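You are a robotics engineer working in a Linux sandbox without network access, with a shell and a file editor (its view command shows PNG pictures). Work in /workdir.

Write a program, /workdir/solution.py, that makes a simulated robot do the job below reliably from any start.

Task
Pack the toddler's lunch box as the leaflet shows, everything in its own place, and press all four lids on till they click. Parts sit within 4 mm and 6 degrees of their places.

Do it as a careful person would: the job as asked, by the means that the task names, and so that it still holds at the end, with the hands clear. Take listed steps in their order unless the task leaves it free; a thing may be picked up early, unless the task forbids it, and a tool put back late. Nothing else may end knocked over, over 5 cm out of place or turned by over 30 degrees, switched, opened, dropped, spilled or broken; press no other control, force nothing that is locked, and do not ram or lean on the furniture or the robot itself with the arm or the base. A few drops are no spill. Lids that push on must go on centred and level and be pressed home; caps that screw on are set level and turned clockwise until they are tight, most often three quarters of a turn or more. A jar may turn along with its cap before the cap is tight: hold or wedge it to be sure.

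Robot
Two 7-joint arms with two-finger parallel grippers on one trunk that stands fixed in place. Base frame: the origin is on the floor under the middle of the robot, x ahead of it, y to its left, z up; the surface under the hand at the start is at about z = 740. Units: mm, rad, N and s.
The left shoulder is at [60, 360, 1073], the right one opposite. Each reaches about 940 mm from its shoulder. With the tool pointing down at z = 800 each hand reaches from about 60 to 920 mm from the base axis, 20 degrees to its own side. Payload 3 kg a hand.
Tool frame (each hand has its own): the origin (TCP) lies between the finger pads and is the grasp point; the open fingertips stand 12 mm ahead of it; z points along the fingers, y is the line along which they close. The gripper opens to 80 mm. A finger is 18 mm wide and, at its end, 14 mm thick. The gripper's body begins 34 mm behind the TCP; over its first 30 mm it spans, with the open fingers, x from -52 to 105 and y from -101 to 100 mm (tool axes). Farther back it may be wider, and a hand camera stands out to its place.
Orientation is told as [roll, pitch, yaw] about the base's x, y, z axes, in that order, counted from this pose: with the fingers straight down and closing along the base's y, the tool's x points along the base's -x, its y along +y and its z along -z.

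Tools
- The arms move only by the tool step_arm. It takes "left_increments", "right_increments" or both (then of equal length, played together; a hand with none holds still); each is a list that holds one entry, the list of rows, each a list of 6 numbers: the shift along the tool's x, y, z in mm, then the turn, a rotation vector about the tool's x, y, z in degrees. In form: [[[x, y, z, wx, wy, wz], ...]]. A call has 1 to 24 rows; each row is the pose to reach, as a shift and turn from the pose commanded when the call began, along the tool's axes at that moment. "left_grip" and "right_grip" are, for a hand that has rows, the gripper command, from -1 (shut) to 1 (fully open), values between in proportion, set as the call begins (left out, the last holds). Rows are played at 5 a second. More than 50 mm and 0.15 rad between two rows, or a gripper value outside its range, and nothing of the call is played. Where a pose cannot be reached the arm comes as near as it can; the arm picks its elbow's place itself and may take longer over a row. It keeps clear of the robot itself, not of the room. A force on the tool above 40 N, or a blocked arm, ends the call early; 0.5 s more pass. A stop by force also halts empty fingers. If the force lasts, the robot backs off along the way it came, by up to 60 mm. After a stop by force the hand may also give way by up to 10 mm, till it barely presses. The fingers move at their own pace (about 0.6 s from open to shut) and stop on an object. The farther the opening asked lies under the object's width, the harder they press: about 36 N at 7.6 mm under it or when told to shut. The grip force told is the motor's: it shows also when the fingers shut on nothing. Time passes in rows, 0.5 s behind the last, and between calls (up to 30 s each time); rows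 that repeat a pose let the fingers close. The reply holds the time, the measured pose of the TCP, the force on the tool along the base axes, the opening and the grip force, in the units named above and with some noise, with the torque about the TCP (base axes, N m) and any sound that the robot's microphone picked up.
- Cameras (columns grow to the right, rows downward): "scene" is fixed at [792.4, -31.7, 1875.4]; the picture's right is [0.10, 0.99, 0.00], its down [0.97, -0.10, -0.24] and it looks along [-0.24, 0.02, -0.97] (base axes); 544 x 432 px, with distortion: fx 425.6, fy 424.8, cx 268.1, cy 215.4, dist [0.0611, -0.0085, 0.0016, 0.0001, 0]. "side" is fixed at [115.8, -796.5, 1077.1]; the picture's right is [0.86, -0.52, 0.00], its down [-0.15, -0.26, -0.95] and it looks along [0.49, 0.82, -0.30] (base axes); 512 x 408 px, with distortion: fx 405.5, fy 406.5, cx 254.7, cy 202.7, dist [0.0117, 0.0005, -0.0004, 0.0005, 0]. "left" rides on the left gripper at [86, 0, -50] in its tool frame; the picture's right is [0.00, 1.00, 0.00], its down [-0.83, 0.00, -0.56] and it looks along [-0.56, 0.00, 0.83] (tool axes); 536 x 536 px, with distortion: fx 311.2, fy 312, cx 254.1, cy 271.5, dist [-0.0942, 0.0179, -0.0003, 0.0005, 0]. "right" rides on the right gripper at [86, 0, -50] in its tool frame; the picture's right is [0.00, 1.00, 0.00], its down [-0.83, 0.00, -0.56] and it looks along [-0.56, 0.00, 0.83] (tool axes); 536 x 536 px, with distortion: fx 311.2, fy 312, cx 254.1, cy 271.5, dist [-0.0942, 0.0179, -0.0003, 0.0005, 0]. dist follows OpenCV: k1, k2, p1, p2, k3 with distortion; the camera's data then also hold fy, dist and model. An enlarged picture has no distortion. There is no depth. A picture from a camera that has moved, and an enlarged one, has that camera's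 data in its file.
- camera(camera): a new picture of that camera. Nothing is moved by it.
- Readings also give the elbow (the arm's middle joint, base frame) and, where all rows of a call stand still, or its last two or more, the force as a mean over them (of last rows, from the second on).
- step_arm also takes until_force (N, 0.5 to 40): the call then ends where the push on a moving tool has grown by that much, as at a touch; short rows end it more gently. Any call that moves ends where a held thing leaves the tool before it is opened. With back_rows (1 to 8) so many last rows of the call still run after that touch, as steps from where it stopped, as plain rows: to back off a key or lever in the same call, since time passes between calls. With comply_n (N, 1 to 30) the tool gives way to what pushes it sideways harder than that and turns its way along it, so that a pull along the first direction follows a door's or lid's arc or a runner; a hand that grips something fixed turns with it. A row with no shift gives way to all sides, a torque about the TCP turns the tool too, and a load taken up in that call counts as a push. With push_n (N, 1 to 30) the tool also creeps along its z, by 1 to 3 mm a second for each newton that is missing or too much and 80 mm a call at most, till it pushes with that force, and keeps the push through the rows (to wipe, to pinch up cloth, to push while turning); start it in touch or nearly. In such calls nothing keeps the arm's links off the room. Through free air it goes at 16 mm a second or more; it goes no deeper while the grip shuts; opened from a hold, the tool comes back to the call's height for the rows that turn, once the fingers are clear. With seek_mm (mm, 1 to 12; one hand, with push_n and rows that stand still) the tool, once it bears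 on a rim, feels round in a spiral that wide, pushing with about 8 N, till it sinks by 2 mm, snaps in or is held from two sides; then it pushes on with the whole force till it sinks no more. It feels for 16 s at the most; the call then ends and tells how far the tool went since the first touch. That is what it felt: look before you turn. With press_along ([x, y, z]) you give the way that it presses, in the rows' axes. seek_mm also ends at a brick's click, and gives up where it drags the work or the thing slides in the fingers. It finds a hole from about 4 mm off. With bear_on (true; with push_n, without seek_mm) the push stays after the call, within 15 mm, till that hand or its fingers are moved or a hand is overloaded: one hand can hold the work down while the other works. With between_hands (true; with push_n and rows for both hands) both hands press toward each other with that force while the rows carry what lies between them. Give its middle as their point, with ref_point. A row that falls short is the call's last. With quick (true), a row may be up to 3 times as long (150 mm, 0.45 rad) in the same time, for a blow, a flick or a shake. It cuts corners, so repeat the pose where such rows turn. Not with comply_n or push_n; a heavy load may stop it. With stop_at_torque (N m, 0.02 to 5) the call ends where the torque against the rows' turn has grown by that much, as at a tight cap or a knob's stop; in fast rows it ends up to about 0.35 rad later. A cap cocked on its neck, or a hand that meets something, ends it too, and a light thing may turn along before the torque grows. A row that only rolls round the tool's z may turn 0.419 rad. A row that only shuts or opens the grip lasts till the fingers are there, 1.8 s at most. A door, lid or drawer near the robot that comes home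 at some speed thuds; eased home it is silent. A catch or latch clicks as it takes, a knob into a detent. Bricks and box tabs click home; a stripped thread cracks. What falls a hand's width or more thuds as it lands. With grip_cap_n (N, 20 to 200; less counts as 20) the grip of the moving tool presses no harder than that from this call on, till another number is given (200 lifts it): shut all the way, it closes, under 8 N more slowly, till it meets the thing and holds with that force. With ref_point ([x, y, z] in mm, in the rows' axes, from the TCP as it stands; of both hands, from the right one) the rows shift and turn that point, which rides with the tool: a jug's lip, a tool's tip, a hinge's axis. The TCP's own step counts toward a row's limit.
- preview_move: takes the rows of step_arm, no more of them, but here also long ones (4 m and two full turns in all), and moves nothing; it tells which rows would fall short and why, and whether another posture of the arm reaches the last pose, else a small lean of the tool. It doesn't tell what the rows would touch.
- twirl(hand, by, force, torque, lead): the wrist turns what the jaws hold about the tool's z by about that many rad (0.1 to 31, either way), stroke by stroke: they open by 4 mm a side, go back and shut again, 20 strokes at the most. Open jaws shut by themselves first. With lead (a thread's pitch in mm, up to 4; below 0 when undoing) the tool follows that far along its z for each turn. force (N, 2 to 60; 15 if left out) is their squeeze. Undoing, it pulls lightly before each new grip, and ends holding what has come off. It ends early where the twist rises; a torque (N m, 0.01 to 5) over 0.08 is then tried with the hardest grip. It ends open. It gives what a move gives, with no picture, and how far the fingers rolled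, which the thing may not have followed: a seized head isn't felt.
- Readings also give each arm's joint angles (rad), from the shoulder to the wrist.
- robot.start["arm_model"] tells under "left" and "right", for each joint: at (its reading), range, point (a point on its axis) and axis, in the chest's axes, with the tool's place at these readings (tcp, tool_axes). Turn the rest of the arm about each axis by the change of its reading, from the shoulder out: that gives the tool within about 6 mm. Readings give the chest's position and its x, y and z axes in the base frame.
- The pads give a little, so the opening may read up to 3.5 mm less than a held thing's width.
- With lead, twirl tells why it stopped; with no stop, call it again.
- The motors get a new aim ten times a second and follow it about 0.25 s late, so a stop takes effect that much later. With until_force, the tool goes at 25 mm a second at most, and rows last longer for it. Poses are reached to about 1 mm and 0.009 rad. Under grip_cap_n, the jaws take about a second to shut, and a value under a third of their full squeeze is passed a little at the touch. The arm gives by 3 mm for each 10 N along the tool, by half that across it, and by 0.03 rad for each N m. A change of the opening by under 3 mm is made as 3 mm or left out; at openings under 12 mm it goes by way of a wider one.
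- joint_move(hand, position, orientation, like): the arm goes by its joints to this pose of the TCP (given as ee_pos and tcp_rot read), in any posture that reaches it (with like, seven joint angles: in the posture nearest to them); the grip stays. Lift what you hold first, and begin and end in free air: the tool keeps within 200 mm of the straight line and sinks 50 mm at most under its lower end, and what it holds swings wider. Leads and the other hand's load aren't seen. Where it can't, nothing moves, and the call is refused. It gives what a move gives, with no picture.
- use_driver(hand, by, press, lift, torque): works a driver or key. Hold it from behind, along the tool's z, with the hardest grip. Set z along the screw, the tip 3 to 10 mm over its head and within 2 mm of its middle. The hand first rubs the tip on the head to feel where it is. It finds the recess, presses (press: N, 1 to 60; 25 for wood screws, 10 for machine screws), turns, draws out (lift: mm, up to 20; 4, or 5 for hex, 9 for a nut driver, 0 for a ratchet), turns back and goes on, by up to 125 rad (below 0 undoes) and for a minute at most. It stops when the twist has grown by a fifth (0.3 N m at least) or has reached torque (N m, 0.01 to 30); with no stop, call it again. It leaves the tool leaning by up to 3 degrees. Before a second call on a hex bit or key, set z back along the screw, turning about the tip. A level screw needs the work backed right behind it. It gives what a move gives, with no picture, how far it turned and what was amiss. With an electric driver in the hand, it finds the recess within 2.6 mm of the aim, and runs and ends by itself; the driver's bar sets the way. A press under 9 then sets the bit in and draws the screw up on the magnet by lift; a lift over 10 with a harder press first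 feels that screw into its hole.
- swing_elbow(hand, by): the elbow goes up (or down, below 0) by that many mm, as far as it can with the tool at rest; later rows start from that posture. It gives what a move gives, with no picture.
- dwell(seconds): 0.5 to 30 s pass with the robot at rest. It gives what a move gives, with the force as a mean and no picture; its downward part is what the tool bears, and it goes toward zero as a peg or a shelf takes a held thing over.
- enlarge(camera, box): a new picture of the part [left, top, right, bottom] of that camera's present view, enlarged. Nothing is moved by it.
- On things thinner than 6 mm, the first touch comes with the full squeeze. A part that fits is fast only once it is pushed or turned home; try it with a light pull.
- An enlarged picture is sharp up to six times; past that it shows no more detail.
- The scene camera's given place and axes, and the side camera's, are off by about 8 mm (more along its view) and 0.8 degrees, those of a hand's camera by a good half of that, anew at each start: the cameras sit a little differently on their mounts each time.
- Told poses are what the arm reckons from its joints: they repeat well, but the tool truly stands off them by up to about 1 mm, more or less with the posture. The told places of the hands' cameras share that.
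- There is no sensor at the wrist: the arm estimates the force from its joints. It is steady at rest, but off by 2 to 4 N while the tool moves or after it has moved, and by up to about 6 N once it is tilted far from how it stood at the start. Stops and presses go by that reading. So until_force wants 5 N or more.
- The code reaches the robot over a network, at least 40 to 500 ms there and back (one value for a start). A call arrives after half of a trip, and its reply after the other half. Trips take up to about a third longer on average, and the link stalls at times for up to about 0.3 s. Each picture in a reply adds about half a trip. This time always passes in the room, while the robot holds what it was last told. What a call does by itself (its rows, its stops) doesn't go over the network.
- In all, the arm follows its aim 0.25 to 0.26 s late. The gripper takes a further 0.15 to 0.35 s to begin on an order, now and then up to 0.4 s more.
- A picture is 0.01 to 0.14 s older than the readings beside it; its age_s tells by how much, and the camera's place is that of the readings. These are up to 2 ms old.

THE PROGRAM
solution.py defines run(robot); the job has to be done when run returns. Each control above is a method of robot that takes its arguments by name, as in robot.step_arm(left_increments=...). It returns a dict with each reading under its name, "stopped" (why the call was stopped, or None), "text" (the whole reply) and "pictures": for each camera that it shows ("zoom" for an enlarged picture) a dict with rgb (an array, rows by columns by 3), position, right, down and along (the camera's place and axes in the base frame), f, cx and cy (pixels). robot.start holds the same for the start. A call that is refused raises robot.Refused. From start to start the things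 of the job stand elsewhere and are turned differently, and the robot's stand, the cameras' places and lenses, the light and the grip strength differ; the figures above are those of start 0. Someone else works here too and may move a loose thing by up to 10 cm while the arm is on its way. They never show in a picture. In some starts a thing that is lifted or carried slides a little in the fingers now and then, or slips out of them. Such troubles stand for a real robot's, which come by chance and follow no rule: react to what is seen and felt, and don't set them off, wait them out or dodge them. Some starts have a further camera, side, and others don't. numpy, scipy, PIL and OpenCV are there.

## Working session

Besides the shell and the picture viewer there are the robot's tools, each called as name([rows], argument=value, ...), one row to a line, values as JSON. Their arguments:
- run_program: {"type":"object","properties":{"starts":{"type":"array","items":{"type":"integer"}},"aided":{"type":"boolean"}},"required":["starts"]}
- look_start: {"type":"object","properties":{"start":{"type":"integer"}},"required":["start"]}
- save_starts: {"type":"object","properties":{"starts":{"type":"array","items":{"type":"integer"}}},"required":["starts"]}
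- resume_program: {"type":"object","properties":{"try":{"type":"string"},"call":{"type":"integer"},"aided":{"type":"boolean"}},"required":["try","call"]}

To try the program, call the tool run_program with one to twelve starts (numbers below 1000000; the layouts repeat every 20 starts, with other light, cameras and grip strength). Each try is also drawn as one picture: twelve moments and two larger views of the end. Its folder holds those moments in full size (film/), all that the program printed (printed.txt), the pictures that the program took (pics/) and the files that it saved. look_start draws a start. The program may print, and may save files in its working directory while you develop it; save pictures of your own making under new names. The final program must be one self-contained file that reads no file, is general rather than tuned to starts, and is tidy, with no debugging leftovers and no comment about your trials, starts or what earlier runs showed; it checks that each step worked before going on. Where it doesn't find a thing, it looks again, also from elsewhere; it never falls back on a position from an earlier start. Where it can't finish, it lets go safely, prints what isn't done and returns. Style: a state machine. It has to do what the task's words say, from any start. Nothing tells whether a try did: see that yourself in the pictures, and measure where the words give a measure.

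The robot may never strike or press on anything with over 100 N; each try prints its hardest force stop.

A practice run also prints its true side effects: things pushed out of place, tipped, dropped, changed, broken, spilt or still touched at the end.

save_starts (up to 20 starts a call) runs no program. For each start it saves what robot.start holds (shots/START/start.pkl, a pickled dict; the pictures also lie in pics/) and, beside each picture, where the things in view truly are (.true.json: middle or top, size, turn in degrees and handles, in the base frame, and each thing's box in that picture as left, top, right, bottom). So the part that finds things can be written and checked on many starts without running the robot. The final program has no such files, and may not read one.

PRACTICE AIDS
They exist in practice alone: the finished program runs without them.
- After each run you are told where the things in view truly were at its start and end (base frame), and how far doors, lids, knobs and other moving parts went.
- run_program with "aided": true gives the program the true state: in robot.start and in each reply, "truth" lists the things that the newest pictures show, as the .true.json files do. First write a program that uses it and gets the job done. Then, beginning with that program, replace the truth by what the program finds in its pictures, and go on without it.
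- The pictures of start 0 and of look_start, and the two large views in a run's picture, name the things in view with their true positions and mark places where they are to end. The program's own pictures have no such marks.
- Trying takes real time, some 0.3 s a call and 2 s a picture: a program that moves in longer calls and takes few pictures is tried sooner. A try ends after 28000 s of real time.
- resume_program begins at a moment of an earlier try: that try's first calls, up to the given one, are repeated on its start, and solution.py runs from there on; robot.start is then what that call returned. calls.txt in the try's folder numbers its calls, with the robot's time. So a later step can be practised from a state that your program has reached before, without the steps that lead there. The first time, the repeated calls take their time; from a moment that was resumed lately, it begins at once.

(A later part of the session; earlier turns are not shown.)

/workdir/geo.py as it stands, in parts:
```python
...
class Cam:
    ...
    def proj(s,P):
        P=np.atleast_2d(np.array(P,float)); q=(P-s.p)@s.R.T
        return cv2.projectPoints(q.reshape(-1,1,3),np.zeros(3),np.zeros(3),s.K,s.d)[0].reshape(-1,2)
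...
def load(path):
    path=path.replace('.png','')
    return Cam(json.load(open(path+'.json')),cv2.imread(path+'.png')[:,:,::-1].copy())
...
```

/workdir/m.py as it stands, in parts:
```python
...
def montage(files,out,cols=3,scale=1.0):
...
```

run_program(starts=[20,21,22,23,24,25,27,28,29,31,34,38], aided=true)

```text
start 20: the program ran to its end; ended at 109 s after 86 calls; force stops 0; side effects: none; picture: runs/011_start20/film.png
truly, at the start (base frame, mm): lunch box middle [645.0, 50.0, 768.0], turned -90.0 degrees; long divider middle [792.0, 333.0, 764.0], turned -90.0 degrees; short divider middle [720.0, 332.0, 764.0], turned -90.0 degrees; short divider middle [756.0, 332.0, 764.0], turned -90.0 degrees; purple snack pot middle [623.0, -435.0, 759.0], turned -27.0 degrees; green snack pot middle [502.0, -125.0, 759.0], turned -134.0 degrees; orange snack pot middle [596.0, -131.0, 759.0], turned 84.0 degrees; sandwich square middle [634.0, 326.0, 761.0], turned 79.0 degrees; rice cake middle [474.0, 323.0, 748.0], turned 4.0 degrees; sandwich square middle [820.0, 151.0, 751.0], turned -89.0 degrees; rice cake middle [937.0, 374.0, 748.0], turned -171.0 degrees; mini muffin middle [636.0, 508.0, 765.0], turned 100.0 degrees; ice pack middle [828.0, 42.0, 763.0], turned 57.0 degrees; chunky spoon middle [485.0, 190.0, 748.0], turned -11.0 degrees; chunky fork middle [498.0, 59.0, 748.0], turned 54.0 degrees; snack pot lid middle [518.0, -432.0, 745.0], turned -78.0 degrees
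truly, at the end (base frame, mm): lunch box middle [645.0, 50.0, 768.0], turned -90.0 degrees; long divider middle [792.0, 333.0, 764.0], turned -90.0 degrees; short divider middle [720.0, 332.0, 764.0], turned -90.0 degrees; short divider middle [756.0, 332.0, 764.0], turned -90.0 degrees; purple snack pot middle [623.0, -435.0, 759.0], turned -27.0 degrees; green snack pot middle [502.0, -125.0, 759.0], turned -134.0 degrees; orange snack pot middle [596.0, -131.0, 759.0], turned 84.0 degrees; sandwich square middle [634.0, 326.0, 761.0], turned 79.0 degrees; rice cake middle [474.0, 323.0, 748.0], turned 4.0 degrees; sandwich square middle [820.0, 151.0, 751.0], turned -89.0 degrees; rice cake middle [937.0, 374.0, 748.0], turned -171.0 degrees; mini muffin middle [636.0, 508.0, 765.0], turned 100.0 degrees; ice pack middle [828.0, 42.0, 763.0], turned 57.0 degrees; chunky spoon middle [485.0, 190.0, 748.0], turned -11.0 degrees; chunky fork middle [498.0, 59.0, 748.0], turned 54.0 degrees; snack pot lid middle [518.0, -432.0, 745.0], turned -78.0 degrees

start 21: the program ran to its end; ended at 116 s after 86 calls; force stops 0; side effects: none; picture: runs/011_start21/film.png
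truly, at the start (base frame, mm): lunch box middle [695.0, -50.0, 768.0], turned -90.0 degrees; long divider middle [867.0, 199.0, 764.0], turned -106.0 degrees; short divider middle [798.0, 219.0, 764.0], turned -106.0 degrees; short divider middle [832.0, 209.0, 764.0], turned -106.0 degrees; purple snack pot middle [539.0, -540.0, 759.0], turned -179.0 degrees; green snack pot middle [835.0, -196.0, 759.0], turned 104.0 degrees; orange snack pot middle [663.0, -268.0, 759.0], turned 121.0 degrees; sandwich square middle [712.0, 427.0, 751.0], turned 60.0 degrees; rice cake middle [565.0, 125.0, 758.0], turned 150.0 degrees; sandwich square middle [589.0, 379.0, 758.0], turned -144.0 degrees; rice cake middle [578.0, 242.0, 758.0], turned -120.0 degrees; mini muffin middle [655.0, 239.0, 770.0], turned -88.0 degrees; ice pack middle [855.0, 24.0, 763.0], turned 176.0 degrees; chunky spoon middle [538.0, 13.0, 748.0], turned 91.0 degrees; chunky fork middle [543.0, -129.0, 748.0], turned 132.0 degrees; snack pot lid middle [546.0, -259.0, 745.0], turned -91.0 degrees
truly, at the end (base frame, mm): lunch box middle [695.0, -50.0, 768.0], turned -90.0 degrees; long divider middle [867.0, 199.0, 764.0], turned -106.0 degrees; short divider middle [798.0, 219.0, 764.0], turned -106.0 degrees; short divider middle [832.0, 209.0, 764.0], turned -106.0 degrees; purple snack pot middle [539.0, -540.0, 759.0], turned -179.0 degrees; green snack pot middle [835.0, -196.0, 759.0], turned 104.0 degrees; orange snack pot middle [663.0, -268.0, 759.0], turned 121.0 degrees; sandwich square middle [712.0, 427.0, 751.0], turned 60.0 degrees; rice cake middle [565.0, 125.0, 758.0], turned 150.0 degrees; sandwich square middle [589.0, 379.0, 758.0], turned -144.0 degrees; rice cake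 middle [578.0, 242.0, 758.0], turned -120.0 degrees; mini muffin middle [655.0, 239.0, 770.0], turned -88.0 degrees; ice pack middle [855.0, 24.0, 763.0], turned 176.0 degrees; chunky spoon middle [538.0, 13.0, 748.0], turned 91.0 degrees; chunky fork middle [543.0, -129.0, 748.0], turned 132.0 degrees; snack pot lid middle [546.0, -259.0, 745.0], turned -91.0 degrees

start 22: the program ran to its end; ended at 127 s after 86 calls; force stops 0; side effects: none; picture: runs/011_start22/film.png
truly, at the start (base frame, mm): lunch box middle [709.0, -116.0, 768.0], turned -83.0 degrees; long divider middle [796.0, 190.0, 764.0], turned -90.0 degrees; short divider middle [724.0, 190.0, 764.0], turned -90.0 degrees; short divider middle [760.0, 190.0, 764.0], turned -90.0 degrees; purple snack pot middle [581.0, -411.0, 759.0], turned 105.0 degrees; green snack pot middle [559.0, -571.0, 759.0], turned -133.0 degrees; orange snack pot middle [592.0, -299.0, 759.0], turned -82.0 degrees; sandwich square middle [632.0, 90.0, 759.0], turned 160.0 degrees; rice cake middle [437.0, 232.0, 748.0], turned -138.0 degrees; sandwich square middle [657.0, 365.0, 757.0], turned -98.0 degrees; rice cake middle [873.0, 170.0, 748.0], turned -147.0 degrees; mini muffin middle [530.0, 170.0, 770.0], turned -127.0 degrees; ice pack middle [782.0, 63.0, 763.0], turned 179.0 degrees; chunky spoon middle [527.0, -114.0, 748.0], turned 139.0 degrees; chunky fork middle [507.0, -206.0, 748.0], turned 16.0 degrees; snack pot lid middle [496.0, -288.0, 745.0], turned 75.0 degrees
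truly, at the end (base frame, mm): lunch box middle [709.0, -116.0, 768.0], turned -83.0 degrees; long divider middle [796.0, 190.0, 764.0], turned -90.0 degrees; short divider middle [724.0, 190.0, 764.0], turned -90.0 degrees; short divider middle [760.0, 190.0, 764.0], turned -90.0 degrees; purple snack pot middle [581.0, -411.0, 759.0], turned 105.0 degrees; green snack pot middle [559.0, -571.0, 759.0], turned -133.0 degrees; orange snack pot middle [592.0, -299.0, 759.0], turned -82.0 degrees; sandwich square middle [620.0, 41.0, 751.0], turned 161.0 degrees; rice cake middle [437.0, 232.0, 748.0], turned -138.0 degrees; sandwich square middle [657.0, 365.0, 757.0], turned -98.0 degrees; rice cake middle [873.0, 170.0, 748.0], turned -147.0 degrees; mini muffin middle [530.0, 170.0, 770.0], turned -127.0 degrees; ice pack middle [782.0, 63.0, 763.0], turned 179.0 degrees; chunky spoon middle [527.0, -114.0, 748.0], turned 139.0 degrees; chunky fork middle [507.0, -206.0, 748.0], turned 16.0 degrees; snack pot lid middle [496.0, -288.0, 745.0], turned 75.0 degrees
stop out of reach [ 696. -138. 1000.]

start 23: the program ran to its end; ended at 157 s after 86 calls; force stops 0; side effects: none; picture: runs/011_start23/film.png
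truly, at the start (base frame, mm): lunch box middle [645.0, -50.0, 768.0], turned -90.0 degrees; long divider middle [845.0, 220.0, 764.0], turned -89.0 degrees; short divider middle [773.0, 218.0, 764.0], turned -89.0 degrees; short divider middle [809.0, 219.0, 764.0], turned -89.0 degrees; purple snack pot middle [508.0, -258.0, 759.0], turned -78.0 degrees; green snack pot middle [560.0, -378.0, 759.0], turned -61.0 degrees; orange snack pot middle [597.0, -272.0, 759.0], turned -96.0 degrees; sandwich square middle [605.0, 449.0, 751.0], turned 128.0 degrees; rice cake middle [490.0, 172.0, 754.0], turned 69.0 degrees; sandwich square middle [488.0, 99.0, 756.0], turned -172.0 degrees; rice cake middle [593.0, 257.0, 758.0], turned 103.0 degrees; mini muffin middle [472.0, 272.0, 762.0], turned 46.0 degrees; ice pack middle [825.0, 58.0, 763.0], turned -2.0 degrees; chunky spoon middle [482.0, -19.0, 748.0], turned -40.0 degrees; chunky fork middle [513.0, -134.0, 748.0], turned -85.0 degrees; snack pot lid middle [818.0, -101.0, 745.0], turned -143.0 degrees
truly, at the end (base frame, mm): lunch box middle [645.0, -50.0, 768.0], turned -90.0 degrees; long divider middle [845.0, 220.0, 764.0], turned -89.0 degrees; short divider middle [773.0, 218.0, 764.0], turned -89.0 degrees; short divider middle [809.0, 219.0, 764.0], turned -89.0 degrees; purple snack pot middle [508.0, -258.0, 759.0], turned -78.0 degrees; green snack pot middle [560.0, -378.0, 759.0], turned -61.0 degrees; orange snack pot middle [597.0, -272.0, 759.0], turned -96.0 degrees; sandwich square middle [605.0, 449.0, 751.0], turned 128.0 degrees; rice cake middle [490.0, 172.0, 754.0], turned 69.0 degrees; sandwich square middle [488.0, 99.0, 756.0], turned -172.0 degrees; rice cake middle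 [593.0, 257.0, 758.0], turned 103.0 degrees; mini muffin middle [472.0, 272.0, 762.0], turned 46.0 degrees; ice pack middle [825.0, 58.0, 763.0], turned -2.0 degrees; chunky spoon middle [482.0, -19.0, 748.0], turned -40.0 degrees; chunky fork middle [513.0, -134.0, 748.0], turned -85.0 degrees; snack pot lid middle [818.0, -101.0, 745.0], turned -143.0 degrees

start 24: the program ran to its end; ended at 113 s after 86 calls; force stops 0; side effects: none; picture: runs/011_start24/film.png
truly, at the start (base frame, mm): lunch box middle [644.0, 8.0, 768.0], turned -94.0 degrees; long divider middle [791.0, 269.0, 764.0], turned -93.0 degrees; short divider middle [719.0, 273.0, 764.0], turned -93.0 degrees; short divider middle [755.0, 271.0, 764.0], turned -93.0 degrees; purple snack pot middle [604.0, -299.0, 759.0], turned 125.0 degrees; green snack pot middle [614.0, -403.0, 759.0], turned -75.0 degrees; orange snack pot middle [573.0, -190.0, 759.0], turned 66.0 degrees; sandwich square middle [497.0, 367.0, 760.0], turned -69.0 degrees; rice cake middle [596.0, 237.0, 758.0], turned -46.0 degrees; sandwich square middle [481.0, 250.0, 756.0], turned -66.0 degrees; rice cake middle [689.0, 455.0, 748.0], turned -180.0 degrees; mini muffin middle [895.0, 303.0, 760.0], turned 145.0 degrees; ice pack middle [830.0, 32.0, 763.0], turned -66.0 degrees; chunky spoon middle [466.0, 90.0, 748.0], turned -95.0 degrees; chunky fork middle [504.0, -35.0, 748.0], turned -82.0 degrees; snack pot lid middle [480.0, -173.0, 745.0], turned 179.0 degrees
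truly, at the end (base frame, mm): lunch box middle [644.0, 8.0, 768.0], turned -94.0 degrees; long divider middle [791.0, 269.0, 764.0], turned -93.0 degrees; short divider middle [719.0, 273.0, 764.0], turned -93.0 degrees; short divider middle [755.0, 271.0, 764.0], turned -93.0 degrees; purple snack pot middle [604.0, -299.0, 759.0], turned 125.0 degrees; green snack pot middle [614.0, -403.0, 759.0], turned -75.0 degrees; orange snack pot middle [573.0, -190.0, 759.0], turned 66.0 degrees; sandwich square middle [497.0, 367.0, 760.0], turned -69.0 degrees; rice cake middle [596.0, 237.0, 758.0], turned -46.0 degrees; sandwich square middle [481.0, 250.0, 756.0], turned -66.0 degrees; rice cake middle [689.0, 455.0, 748.0], turned -180.0 degrees; mini muffin middle [895.0, 303.0, 760.0], turned 145.0 degrees; ice pack middle [830.0, 32.0, 763.0], turned -66.0 degrees; chunky spoon middle [466.0, 90.0, 748.0], turned -95.0 degrees; chunky fork middle [504.0, -35.0, 748.0], turned -82.0 degrees; snack pot lid middle [480.0, -173.0, 745.0], turned 179.0 degrees

start 25: the program ran to its end; ended at 120 s after 86 calls; force stops 0; side effects: none; picture: runs/011_start25/film.png
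truly, at the start (base frame, mm): lunch box middle [645.0, 0.0, 768.0], turned -90.0 degrees; long divider middle [802.0, 223.0, 764.0], turned -87.0 degrees; short divider middle [730.0, 220.0, 764.0], turned -87.0 degrees; short divider middle [766.0, 221.0, 764.0], turned -87.0 degrees; purple snack pot middle [639.0, -207.0, 759.0], turned -45.0 degrees; green snack pot middle [570.0, -376.0, 759.0], turned -4.0 degrees; orange snack pot middle [560.0, -285.0, 759.0], turned -171.0 degrees; sandwich square middle [866.0, 372.0, 751.0], turned -168.0 degrees; rice cake middle [629.0, 423.0, 753.0], turned -22.0 degrees; sandwich square middle [469.0, 189.0, 751.0], turned -28.0 degrees; rice cake middle [476.0, 313.0, 748.0], turned -77.0 degrees; mini muffin middle [598.0, 520.0, 760.0], turned -150.0 degrees; ice pack middle [816.0, -33.0, 763.0], turned -142.0 degrees; chunky spoon middle [484.0, 64.0, 748.0], turned -111.0 degrees; chunky fork middle [491.0, -49.0, 748.0], turned -142.0 degrees; snack pot lid middle [553.0, -179.0, 745.0], turned 166.0 degrees
truly, at the end (base frame, mm): lunch box middle [645.0, 0.0, 768.0], turned -90.0 degrees; long divider middle [802.0, 223.0, 764.0], turned -87.0 degrees; short divider middle [730.0, 220.0, 764.0], turned -87.0 degrees; short divider middle [766.0, 221.0, 764.0], turned -87.0 degrees; purple snack pot middle [639.0, -207.0, 759.0], turned -45.0 degrees; green snack pot middle [570.0, -376.0, 759.0], turned -4.0 degrees; orange snack pot middle [560.0, -285.0, 759.0], turned -171.0 degrees; sandwich square middle [866.0, 372.0, 751.0], turned -168.0 degrees; rice cake middle [629.0, 423.0, 753.0], turned -22.0 degrees; sandwich square middle [469.0, 189.0, 751.0], turned -28.0 degrees; rice cake middle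 [476.0, 313.0, 748.0], turned -77.0 degrees; mini muffin middle [598.0, 520.0, 760.0], turned -150.0 degrees; ice pack middle [816.0, -33.0, 763.0], turned -142.0 degrees; chunky spoon middle [484.0, 64.0, 748.0], turned -111.0 degrees; chunky fork middle [491.0, -49.0, 748.0], turned -142.0 degrees; snack pot lid middle [553.0, -179.0, 745.0], turned 166.0 degrees

start 27: the program ran to its end; ended at 133 s after 86 calls; force stops 0; side effects: none; picture: runs/011_start27/film.png
truly, at the start (base frame, mm): lunch box middle [702.0, 32.0, 768.0], turned -87.0 degrees; long divider middle [844.0, 327.0, 764.0], turned -88.0 degrees; short divider middle [772.0, 325.0, 764.0], turned -88.0 degrees; short divider middle [808.0, 326.0, 764.0], turned -88.0 degrees; purple snack pot middle [549.0, -348.0, 759.0], turned -64.0 degrees; green snack pot middle [641.0, -328.0, 759.0], turned -177.0 degrees; orange snack pot middle [650.0, -139.0, 759.0], turned 4.0 degrees; sandwich square middle [518.0, 327.0, 751.0], turned -157.0 degrees; rice cake middle [611.0, 262.0, 758.0], turned -9.0 degrees; sandwich square middle [564.0, 513.0, 751.0], turned -101.0 degrees; rice cake middle [792.0, 491.0, 748.0], turned -72.0 degrees; mini muffin middle [933.0, 300.0, 760.0], turned -94.0 degrees; ice pack middle [853.0, 29.0, 763.0], turned -114.0 degrees; chunky spoon middle [545.0, 108.0, 748.0], turned 119.0 degrees; chunky fork middle [519.0, -43.0, 748.0], turned 109.0 degrees; snack pot lid middle [537.0, -146.0, 745.0], turned 97.0 degrees
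truly, at the end (base frame, mm): lunch box middle [702.0, 32.0, 768.0], turned -87.0 degrees; long divider middle [844.0, 327.0, 764.0], turned -88.0 degrees; short divider middle [772.0, 325.0, 764.0], turned -88.0 degrees; short divider middle [808.0, 326.0, 764.0], turned -88.0 degrees; purple snack pot middle [549.0, -348.0, 759.0], turned -64.0 degrees; green snack pot middle [641.0, -328.0, 759.0], turned -177.0 degrees; orange snack pot middle [650.0, -139.0, 759.0], turned 4.0 degrees; sandwich square middle [518.0, 327.0, 751.0], turned -157.0 degrees; rice cake middle [611.0, 262.0, 758.0], turned -9.0 degrees; sandwich square middle [564.0, 513.0, 751.0], turned -101.0 degrees; rice cake middle [792.0, 491.0, 748.0], turned -72.0 degrees; mini muffin middle [933.0, 300.0, 760.0], turned -94.0 degrees; ice pack middle [853.0, 29.0, 763.0], turned -114.0 degrees; chunky spoon middle [545.0, 108.0, 748.0], turned 119.0 degrees; chunky fork middle [519.0, -43.0, 748.0], turned 109.0 degrees; snack pot lid middle [537.0, -146.0, 745.0], turned 97.0 degrees

start 28: the program ran to its end; ended at 119 s after 86 calls; force stops 0; side effects: none; picture: runs/011_start28/film.png
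truly, at the start (base frame, mm): lunch box middle [524.0, 64.0, 768.0], turned -87.0 degrees; long divider middle [635.0, 296.0, 764.0], turned -89.0 degrees; short divider middle [563.0, 295.0, 764.0], turned -89.0 degrees; short divider middle [599.0, 296.0, 764.0], turned -89.0 degrees; purple snack pot middle [448.0, -260.0, 759.0], turned -93.0 degrees; green snack pot middle [450.0, -339.0, 759.0], turned -14.0 degrees; orange snack pot middle [462.0, -127.0, 759.0], turned -80.0 degrees; sandwich square middle [396.0, 476.0, 760.0], turned -170.0 degrees; rice cake middle [803.0, 373.0, 748.0], turned -135.0 degrees; sandwich square middle [426.0, 372.0, 761.0], turned -147.0 degrees; rice cake middle [583.0, 519.0, 748.0], turned -2.0 degrees; mini muffin middle [327.0, 277.0, 760.0], turned 101.0 degrees; ice pack middle [663.0, 54.0, 763.0], turned -103.0 degrees; chunky spoon middle [364.0, 117.0, 748.0], turned 88.0 degrees; chunky fork middle [317.0, -16.0, 748.0], turned -85.0 degrees; snack pot lid middle [346.0, -143.0, 745.0], turned -100.0 degrees
truly, at the end (base frame, mm): lunch box middle [524.0, 64.0, 768.0], turned -87.0 degrees; long divider middle [635.0, 296.0, 764.0], turned -89.0 degrees; short divider middle [563.0, 295.0, 764.0], turned -89.0 degrees; short divider middle [599.0, 296.0, 764.0], turned -89.0 degrees; purple snack pot middle [448.0, -260.0, 759.0], turned -93.0 degrees; green snack pot middle [450.0, -339.0, 759.0], turned -14.0 degrees; orange snack pot middle [462.0, -127.0, 759.0], turned -80.0 degrees; sandwich square middle [396.0, 476.0, 760.0], turned -170.0 degrees; rice cake middle [803.0, 373.0, 748.0], turned -135.0 degrees; sandwich square middle [426.0, 372.0, 761.0], turned -147.0 degrees; rice cake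 middle [583.0, 519.0, 748.0], turned -2.0 degrees; mini muffin middle [327.0, 277.0, 760.0], turned 101.0 degrees; ice pack middle [663.0, 54.0, 763.0], turned -103.0 degrees; chunky spoon middle [364.0, 117.0, 748.0], turned 88.0 degrees; chunky fork middle [317.0, -16.0, 748.0], turned -85.0 degrees; snack pot lid middle [346.0, -143.0, 745.0], turned -100.0 degrees

start 29: the program ran to its end; ended at 119 s after 86 calls; force stops 0; side effects: none; picture: runs/011_start29/film.png
truly, at the start (base frame, mm): lunch box middle [594.0, -95.0, 768.0], turned -87.0 degrees; long divider middle [765.0, 179.0, 764.0], turned -66.0 degrees; short divider middle [700.0, 150.0, 764.0], turned -66.0 degrees; short divider middle [733.0, 164.0, 764.0], turned -66.0 degrees; purple snack pot middle [601.0, -426.0, 759.0], turned -51.0 degrees; green snack pot middle [505.0, -567.0, 759.0], turned -164.0 degrees; orange snack pot middle [611.0, -272.0, 759.0], turned 31.0 degrees; sandwich square middle [441.0, 289.0, 758.0], turned -142.0 degrees; rice cake middle [433.0, 193.0, 754.0], turned 151.0 degrees; sandwich square middle [670.0, 349.0, 751.0], turned 34.0 degrees; rice cake middle [570.0, 179.0, 758.0], turned -96.0 degrees; mini muffin middle [469.0, 74.0, 770.0], turned 76.0 degrees; ice pack middle [757.0, -167.0, 763.0], turned 145.0 degrees; chunky spoon middle [440.0, -28.0, 748.0], turned -93.0 degrees; chunky fork middle [465.0, -178.0, 748.0], turned -91.0 degrees; snack pot lid middle [481.0, -296.0, 745.0], turned -77.0 degrees
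truly, at the end (base frame, mm): lunch box middle [594.0, -95.0, 768.0], turned -87.0 degrees; long divider middle [765.0, 179.0, 764.0], turned -66.0 degrees; short divider middle [700.0, 150.0, 764.0], turned -66.0 degrees; short divider middle [733.0, 164.0, 764.0], turned -66.0 degrees; purple snack pot middle [601.0, -426.0, 759.0], turned -51.0 degrees; green snack pot middle [505.0, -567.0, 759.0], turned -164.0 degrees; orange snack pot middle [611.0, -272.0, 759.0], turned 31.0 degrees; sandwich square middle [441.0, 289.0, 758.0], turned -142.0 degrees; rice cake middle [433.0, 193.0, 754.0], turned 151.0 degrees; sandwich square middle [670.0, 349.0, 751.0], turned 34.0 degrees; rice cake middle [570.0, 179.0, 758.0], turned -96.0 degrees; mini muffin middle [469.0, 74.0, 770.0], turned 76.0 degrees; ice pack middle [757.0, -167.0, 763.0], turned 145.0 degrees; chunky spoon middle [440.0, -28.0, 748.0], turned -93.0 degrees; chunky fork middle [465.0, -178.0, 748.0], turned -91.0 degrees; snack pot lid middle [481.0, -296.0, 745.0], turned -77.0 degrees

start 31: the program ran to its end; ended at 149 s after 86 calls; force stops 0; side effects: none; picture: runs/011_start31/film.png
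truly, at the start (base frame, mm): lunch box middle [649.0, -92.0, 768.0], turned -90.0 degrees; long divider middle [827.0, 202.0, 764.0], turned -91.0 degrees; short divider middle [755.0, 202.0, 764.0], turned -91.0 degrees; short divider middle [791.0, 202.0, 764.0], turned -91.0 degrees; purple snack pot middle [546.0, -547.0, 759.0], turned 98.0 degrees; green snack pot middle [703.0, -273.0, 759.0], turned -24.0 degrees; orange snack pot middle [583.0, -262.0, 759.0], turned 112.0 degrees; sandwich square middle [484.0, 309.0, 757.0], turned -53.0 degrees; rice cake middle [492.0, 189.0, 756.0], turned -142.0 degrees; sandwich square middle [617.0, 384.0, 751.0], turned -129.0 degrees; rice cake middle [507.0, 108.0, 758.0], turned -90.0 degrees; mini muffin middle [648.0, 209.0, 770.0], turned -148.0 degrees; ice pack middle [821.0, -122.0, 763.0], turned -111.0 degrees; chunky spoon middle [481.0, -62.0, 748.0], turned 65.0 degrees; chunky fork middle [499.0, -217.0, 748.0], turned -95.0 degrees; snack pot lid middle [673.0, -444.0, 745.0], turned 169.0 degrees
truly, at the end (base frame, mm): lunch box middle [649.0, -92.0, 768.0], turned -90.0 degrees; long divider middle [827.0, 202.0, 764.0], turned -91.0 degrees; short divider middle [755.0, 202.0, 764.0], turned -91.0 degrees; short divider middle [791.0, 202.0, 764.0], turned -91.0 degrees; purple snack pot middle [546.0, -547.0, 759.0], turned 98.0 degrees; green snack pot middle [703.0, -273.0, 759.0], turned -24.0 degrees; orange snack pot middle [583.0, -262.0, 759.0], turned 112.0 degrees; sandwich square middle [484.0, 309.0, 757.0], turned -53.0 degrees; rice cake middle [492.0, 189.0, 756.0], turned -142.0 degrees; sandwich square middle [617.0, 384.0, 751.0], turned -129.0 degrees; rice cake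 middle [507.0, 108.0, 758.0], turned -90.0 degrees; mini muffin middle [648.0, 209.0, 770.0], turned -148.0 degrees; ice pack middle [821.0, -122.0, 763.0], turned -111.0 degrees; chunky spoon middle [481.0, -62.0, 748.0], turned 65.0 degrees; chunky fork middle [499.0, -217.0, 748.0], turned -95.0 degrees; snack pot lid middle [673.0, -444.0, 745.0], turned 169.0 degrees

start 34: the program ran to its end; ended at 142 s after 86 calls; force stops 0; side effects: none; picture: runs/011_start34/film.png
truly, at the start (base frame, mm): lunch box middle [695.0, 0.0, 768.0], turned -90.0 degrees; long divider middle [880.0, 234.0, 764.0], turned -95.0 degrees; short divider middle [808.0, 240.0, 764.0], turned -95.0 degrees; short divider middle [844.0, 237.0, 764.0], turned -95.0 degrees; purple snack pot middle [582.0, -520.0, 759.0], turned -142.0 degrees; green snack pot middle [680.0, -402.0, 759.0], turned 15.0 degrees; orange snack pot middle [880.0, -108.0, 759.0], turned -176.0 degrees; sandwich square middle [830.0, 442.0, 751.0], turned 31.0 degrees; rice cake middle [633.0, 194.0, 758.0], turned 57.0 degrees; sandwich square middle [585.0, 381.0, 761.0], turned -93.0 degrees; rice cake middle [535.0, 201.0, 753.0], turned 176.0 degrees; mini muffin middle [510.0, 295.0, 760.0], turned 73.0 degrees; ice pack middle [859.0, 40.0, 763.0], turned 27.0 degrees; chunky spoon middle [551.0, 87.0, 748.0], turned 90.0 degrees; chunky fork middle [567.0, -63.0, 748.0], turned -110.0 degrees; snack pot lid middle [590.0, -178.0, 745.0], turned -71.0 degrees
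truly, at the end (base frame, mm): lunch box middle [695.0, 0.0, 768.0], turned -90.0 degrees; long divider middle [880.0, 234.0, 764.0], turned -95.0 degrees; short divider middle [808.0, 240.0, 764.0], turned -95.0 degrees; short divider middle [844.0, 237.0, 764.0], turned -95.0 degrees; purple snack pot middle [582.0, -520.0, 759.0], turned -142.0 degrees; green snack pot middle [680.0, -402.0, 759.0], turned 15.0 degrees; orange snack pot middle [880.0, -108.0, 759.0], turned -176.0 degrees; sandwich square middle [830.0, 442.0, 751.0], turned 31.0 degrees; rice cake middle [633.0, 194.0, 758.0], turned 57.0 degrees; sandwich square middle [585.0, 381.0, 761.0], turned -93.0 degrees; rice cake middle [535.0, 201.0, 753.0], turned 176.0 degrees; mini muffin middle [510.0, 295.0, 760.0], turned 73.0 degrees; ice pack middle [859.0, 40.0, 763.0], turned 27.0 degrees; chunky spoon middle [551.0, 87.0, 748.0], turned 90.0 degrees; chunky fork middle [567.0, -63.0, 748.0], turned -110.0 degrees; snack pot lid middle [590.0, -178.0, 745.0], turned -71.0 degrees

start 38: the program ran to its end; ended at 139 s after 86 calls; force stops 0; side effects: none; picture: runs/011_start38/film.png
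truly, at the start (base frame, mm): lunch box middle [685.0, -11.0, 768.0], turned -87.0 degrees; long divider middle [850.0, 298.0, 764.0], turned -91.0 degrees; short divider middle [778.0, 299.0, 764.0], turned -91.0 degrees; short divider middle [814.0, 298.0, 764.0], turned -91.0 degrees; purple snack pot middle [724.0, -193.0, 759.0], turned 63.0 degrees; green snack pot middle [613.0, -459.0, 759.0], turned 19.0 degrees; orange snack pot middle [839.0, -191.0, 759.0], turned 159.0 degrees; sandwich square middle [568.0, 495.0, 751.0], turned 117.0 degrees; rice cake middle [675.0, 229.0, 758.0], turned 162.0 degrees; sandwich square middle [799.0, 501.0, 751.0], turned 124.0 degrees; rice cake middle [708.0, 349.0, 758.0], turned 134.0 degrees; mini muffin middle [938.0, 281.0, 760.0], turned 136.0 degrees; ice pack middle [847.0, 121.0, 763.0], turned -111.0 degrees; chunky spoon middle [556.0, 79.0, 748.0], turned -80.0 degrees; chunky fork middle [532.0, -67.0, 748.0], turned -65.0 degrees; snack pot lid middle [696.0, -283.0, 745.0], turned -84.0 degrees
truly, at the end (base frame, mm): lunch box middle [685.0, -11.0, 768.0], turned -87.0 degrees; long divider middle [850.0, 298.0, 764.0], turned -91.0 degrees; short divider middle [778.0, 299.0, 764.0], turned -91.0 degrees; short divider middle [814.0, 298.0, 764.0], turned -91.0 degrees; purple snack pot middle [724.0, -193.0, 759.0], turned 63.0 degrees; green snack pot middle [613.0, -459.0, 759.0], turned 19.0 degrees; orange snack pot middle [839.0, -191.0, 759.0], turned 159.0 degrees; sandwich square middle [568.0, 495.0, 751.0], turned 117.0 degrees; rice cake middle [675.0, 229.0, 758.0], turned 162.0 degrees; sandwich square middle [799.0, 501.0, 751.0], turned 124.0 degrees; rice cake middle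 [708.0, 349.0, 758.0], turned 134.0 degrees; mini muffin middle [938.0, 281.0, 760.0], turned 136.0 degrees; ice pack middle [847.0, 121.0, 763.0], turned -111.0 degrees; chunky spoon middle [556.0, 79.0, 748.0], turned -80.0 degrees; chunky fork middle [532.0, -67.0, 748.0], turned -65.0 degrees; snack pot lid middle [696.0, -283.0, 745.0], turned -84.0 degrees
```

```bash
cd /workdir; cat > data.py <<'E'
import json,glob,cv2,numpy as np,os
RUNS={int(d.split('start')[1]):d for d in sorted(glob.glob('/workdir/runs/01[01]_start*'))}
def pic(path):
    path=path.replace('.png',''); d=json.load(open(path+'.json'))
    d={k:(np.array(v) if isinstance(v,list) else v) for k,v in d.items()}
    d['rgb']=cv2.imread(path+'.png')[:,:,::-1].copy(); return d
def dataset(s):
    d=RUNS[s]; L=json.load(open(d+'/log.json'))
    f=[x for x in sorted(glob.glob(d+'/pics/*.png'))[4:] if 'scene' not in x]
    assert len(f)==len(L['log'])
    return [dict(tag=l[0],arm=l[1],tool=np.array(l[2]),width=l[3],q=l[4],pic=pic(x),path=x) for l,x in zip(L['log'],f)],L['truth']
E
cat > col.py <<'E'
from data import *; from geo import Cam
from collections import defaultdict
S=defaultdict(list)
for s in RUNS:
    D,T=dataset(s); out=[]
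    for arm in('left','right'):
        g=[]
        for e in D:
            if e['arm']!=arm: continue
            c=Cam(e['pic']); B=T[0]['centre']
            X,Y=np.meshgrid(np.arange(B[0]-180,B[0]+200,12.),np.arange(-600,600,12.)); P=np.c_[X.ravel(),Y.ravel(),np.full(X.size,740)]
            q=(P-c.p)@c.R.T; P=P[(q[:,2]>50)&(abs(q[:,0])<.85*q[:,2])&(q[:,1]>-.85*q[:,2])&(q[:,1]<.25*q[:,2])]
            uv=c.proj(P).round().astype(int).clip(0,535); px=c.rgb[uv[:,1],uv[:,0]].astype(float)
            ok=((px.max(1)-px.min(1))<.25*px.max(1))&(px.max(1)<200)&(px.max(1)>50); m=np.median(px[ok]/px[ok].mean(1)[:,None],0); g.append(np.r_[m,np.median(px[ok].mean(1))])
        g=np.array(g); gain=np.median(g[:7,:3],0); out.append('%s %s sd %s lum %d..%d'%(arm,gain.round(2),g[:,:3].std(0).round(3),g[:,3].min(),g[:,3].max()))
        for e in D:
            if e['arm']!=arm or (s==22 ): continue
            c=Cam(e['pic']); hsv=cv2.cvtColor((cv2.GaussianBlur(c.rgb,(0,0),1)/gain/255).astype('f4'),cv2.COLOR_RGB2HSV)
            for t in T:
                if t['tilt']: continue
                P=np.array(t['centre']); P[2]=t['foot_top_z'][1]; n=t['name']
                if 'divider' in n: P[2]-=10
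                if 'chunky' in n: P[:2]-=15*np.array([np.cos(np.radians(t['yaw'])),np.sin(np.radians(t['yaw']))])
                if 'pot' in n and 'lid' not in n:
                    dd=c.p[:2]-P[:2]
                    if np.linalg.norm(dd)<.4*(c.p[2]-760): continue
                    P[:2]+=25*dd/np.linalg.norm(dd); P[2]-=17
                if n=='lunch box': P[2]=745
                q=c.R@(P-c.p)
                if q[2]<50 or abs(q[0])>.8*q[2] or q[1]<-.8*q[2] or q[1]>.25*q[2]: continue
                u=c.proj(P)[0].round().astype(int); h=hsv[u[1],u[0]].copy()
                if h[0]>300: h[0]-=360
                S[n].append(h)
    print(s,*out)
for n,l in S.items():
    print('%-18s'%n,len(l),*['%s %s'%(k,np.percentile(np.array(l)[:,i],[1,5,50,95,99]).round(0 if i==0 else 2)) for i,k in enumerate('HSV')])
E
python3 col.py
```

```text
26 left [0.99 1.02 0.99] sd [0.005 0.003 0.007] lum 92..149 right [1.06 1.   0.94] sd [0.011 0.003 0.012] lum 76..139
20 left [1.06 1.02 0.92] sd [0.006 0.003 0.008] lum 78..128 right [1.07 1.02 0.92] sd [0.009 0.003 0.01 ] lum 66..122
21 left [1.05 1.01 0.94] sd [0.007 0.002 0.006] lum 85..134 right [1.01 0.99 1.  ] sd [0.005 0.003 0.006] lum 88..122
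numpy/_core/fromnumeric.py:3860: RuntimeWarning: Mean of empty slice.
  return _methods._mean(a, axis=axis, dtype=dtype,
numpy/_core/_methods.py:136: RuntimeWarning: invalid value encountered in divide
  ret = um.true_divide(
numpy/_core/_methods.py:144: RuntimeWarning: invalid value encountered in scalar divide
  ret = ret.dtype.type(ret / rcount)
Traceback (most recent call last):
  File "/workdir/col.py", line 15, in <module>
    g=np.array(g); gain=np.median(g[:7,:3],0); out.append('%s %s sd %s lum %d..%d'%(arm,gain.round(2),g[:,:3].std(0).round(3),g[:,3].min(),g[:,3].max()))
                                                          ~~~~~~~~~~~~~~~~~~~~~~~~^~~~~~~~~~~~~~~~~~~~~~~~~~~~~~~~~~~~~~~~~~~~~~~~~~~~~~~~~~~~~~~~~~~~~~
ValueError: cannot convert float NaN to integer
```

```bash
cd /workdir; sed -i 's/g=np.array(g); gain/g=np.array(g); g=g[~np.isnan(g[:,0])]; gain/; s/<.25\*px.max(1)/<.35*px.max(1)/' col.py; python3 -W ignore col.py; python3 - <<'E'
from data import *; from m import montage
ims=[]
for s in RUNS:
    D,T=dataset(s); ims.append(D[2]['pic']['rgb'][:400,:,::-1]); 
for s in (22,28,31): 
    D,T=dataset(s); ims.append([e for e in D if e['arm']=='right'][1]['pic']['rgb'][:400,:,::-1])
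montage(ims,'a.png',4,.85)
E
```

```text
26 left [0.99 1.02 0.99] sd [0.005 0.003 0.007] lum 92..149 right [1.06 1.   0.94] sd [0.011 0.003 0.012] lum 75..139
20 left [1.06 1.02 0.92] sd [0.008 0.003 0.009] lum 76..129 right [1.07 1.02 0.92] sd [0.01  0.003 0.01 ] lum 66..121
21 left [1.05 1.01 0.94] sd [0.007 0.002 0.006] lum 86..135 right [1.01 0.99 1.  ] sd [0.005 0.003 0.006] lum 88..122
22 left [1.06 1.01 0.93] sd [0.016 0.003 0.02 ] lum 62..107 right [1.06 1.01 0.94] sd [0.005 0.005 0.005] lum 94..130
23 left [1.01 1.   0.99] sd [0.014 0.005 0.019] lum 96..164 right [0.98 1.   1.02] sd [0.004 0.004 0.005] lum 96..152
24 left [1.09 1.01 0.9 ] sd [0.007 0.002 0.009] lum 82..111 right [1.06 1.   0.94] sd [0.007 0.004 0.006] lum 74..140
25 left [1.03 1.02 0.96] sd [0.01  0.004 0.013] lum 73..127 right [1.01 1.02 0.98] sd [0.005 0.004 0.006] lum 82..129
27 left [1.11 1.02 0.87] sd [0.006 0.003 0.008] lum 86..113 right [1.03 1.03 0.94] sd [0.013 0.004 0.015] lum 61..151
28 left [1.01 1.02 0.97] sd [0.007 0.003 0.009] lum 79..154 right [1.02 1.01 0.97] sd [0.006 0.003 0.007] lum 69..118
29 left [1.01 1.02 0.97] sd [0.01  0.003 0.012] lum 79..129 right [0.98 1.02 1.01] sd [0.005 0.004 0.006] lum 88..136
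31 left [1.01 1.   0.99] sd [0.013 0.005 0.018] lum 77..110 right [1.02 0.99 0.99] sd [0.003 0.003 0.002] lum 83..142
34 left [1.03 1.02 0.95] sd [0.005 0.003 0.007] lum 78..123 right [0.98 1.02 1.  ] sd [0.005 0.002 0.006] lum 83..131
38 left [0.98 1.02 1.  ] sd [0.009 0.004 0.013] lum 97..124 right [0.99 1.01 1.  ] sd [0.002 0.003 0.005] lum 92..132
lunch box          143 H [213. 214. 215. 217. 218.] S [0.58 0.66 0.78 0.85 0.89] V [0.18 0.2  0.46 0.73 0.79]
sandwich square    107 H [38. 39. 44. 47. 47.] S [0.23 0.25 0.33 0.49 0.54] V [0.46 0.5  0.74 0.86 0.98]
rice cake          134 H [ 30.  34.  48.  91. 142.] S [0.01 0.02 0.06 0.22 0.25] V [0.53 0.62 0.79 0.9  0.99]
chunky spoon       107 H [1. 2. 4. 6. 7.] S [0.39 0.53 0.81 0.87 0.88] V [0.29 0.36 0.54 0.73 0.79]
purple snack pot   61 H [249. 253. 266. 271. 274.] S [0.37 0.48 0.62 0.81 0.84] V [0.08 0.11 0.32 0.52 0.61]
chunky fork        111 H [-37. -29. -17.  -9.  -5.] S [0.07 0.21 0.49 0.59 0.61] V [0.15 0.37 0.68 0.89 0.97]
snack pot lid      82 H [-10.  14.  41. 230. 246.] S [0.   0.01 0.04 0.1  0.15] V [0.48 0.52 0.82 0.98 1.02]
long divider       81 H [55. 74. 80. 82. 83.] S [0.4  0.59 0.8  0.93 0.95] V [0.1  0.15 0.43 0.74 0.86]
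short divider      163 H [29. 36. 44. 50. 55.] S [0.7  0.74 0.84 0.96 0.97] V [0.19 0.28 0.63 0.9  0.99]
orange snack pot   109 H [ -1.   9.  20. 216. 257.] S [0.47 0.67 0.89 0.95 0.97] V [0.05 0.11 0.46 0.74 0.82]
ice pack           124 H [172. 180. 189. 196. 196.] S [0.13 0.23 0.34 0.39 0.4 ] V [0.3  0.4  0.71 0.88 0.95]
green snack pot    49 H [102. 104. 107. 121. 163.] S [0.29 0.43 0.7  0.86 0.89] V [0.03 0.07 0.28 0.47 0.5 ]
mini muffin        50 H [19. 20. 22. 24. 24.] S [0.52 0.57 0.72 0.86 0.89] V [0.17 0.21 0.4  0.5  0.52]
```

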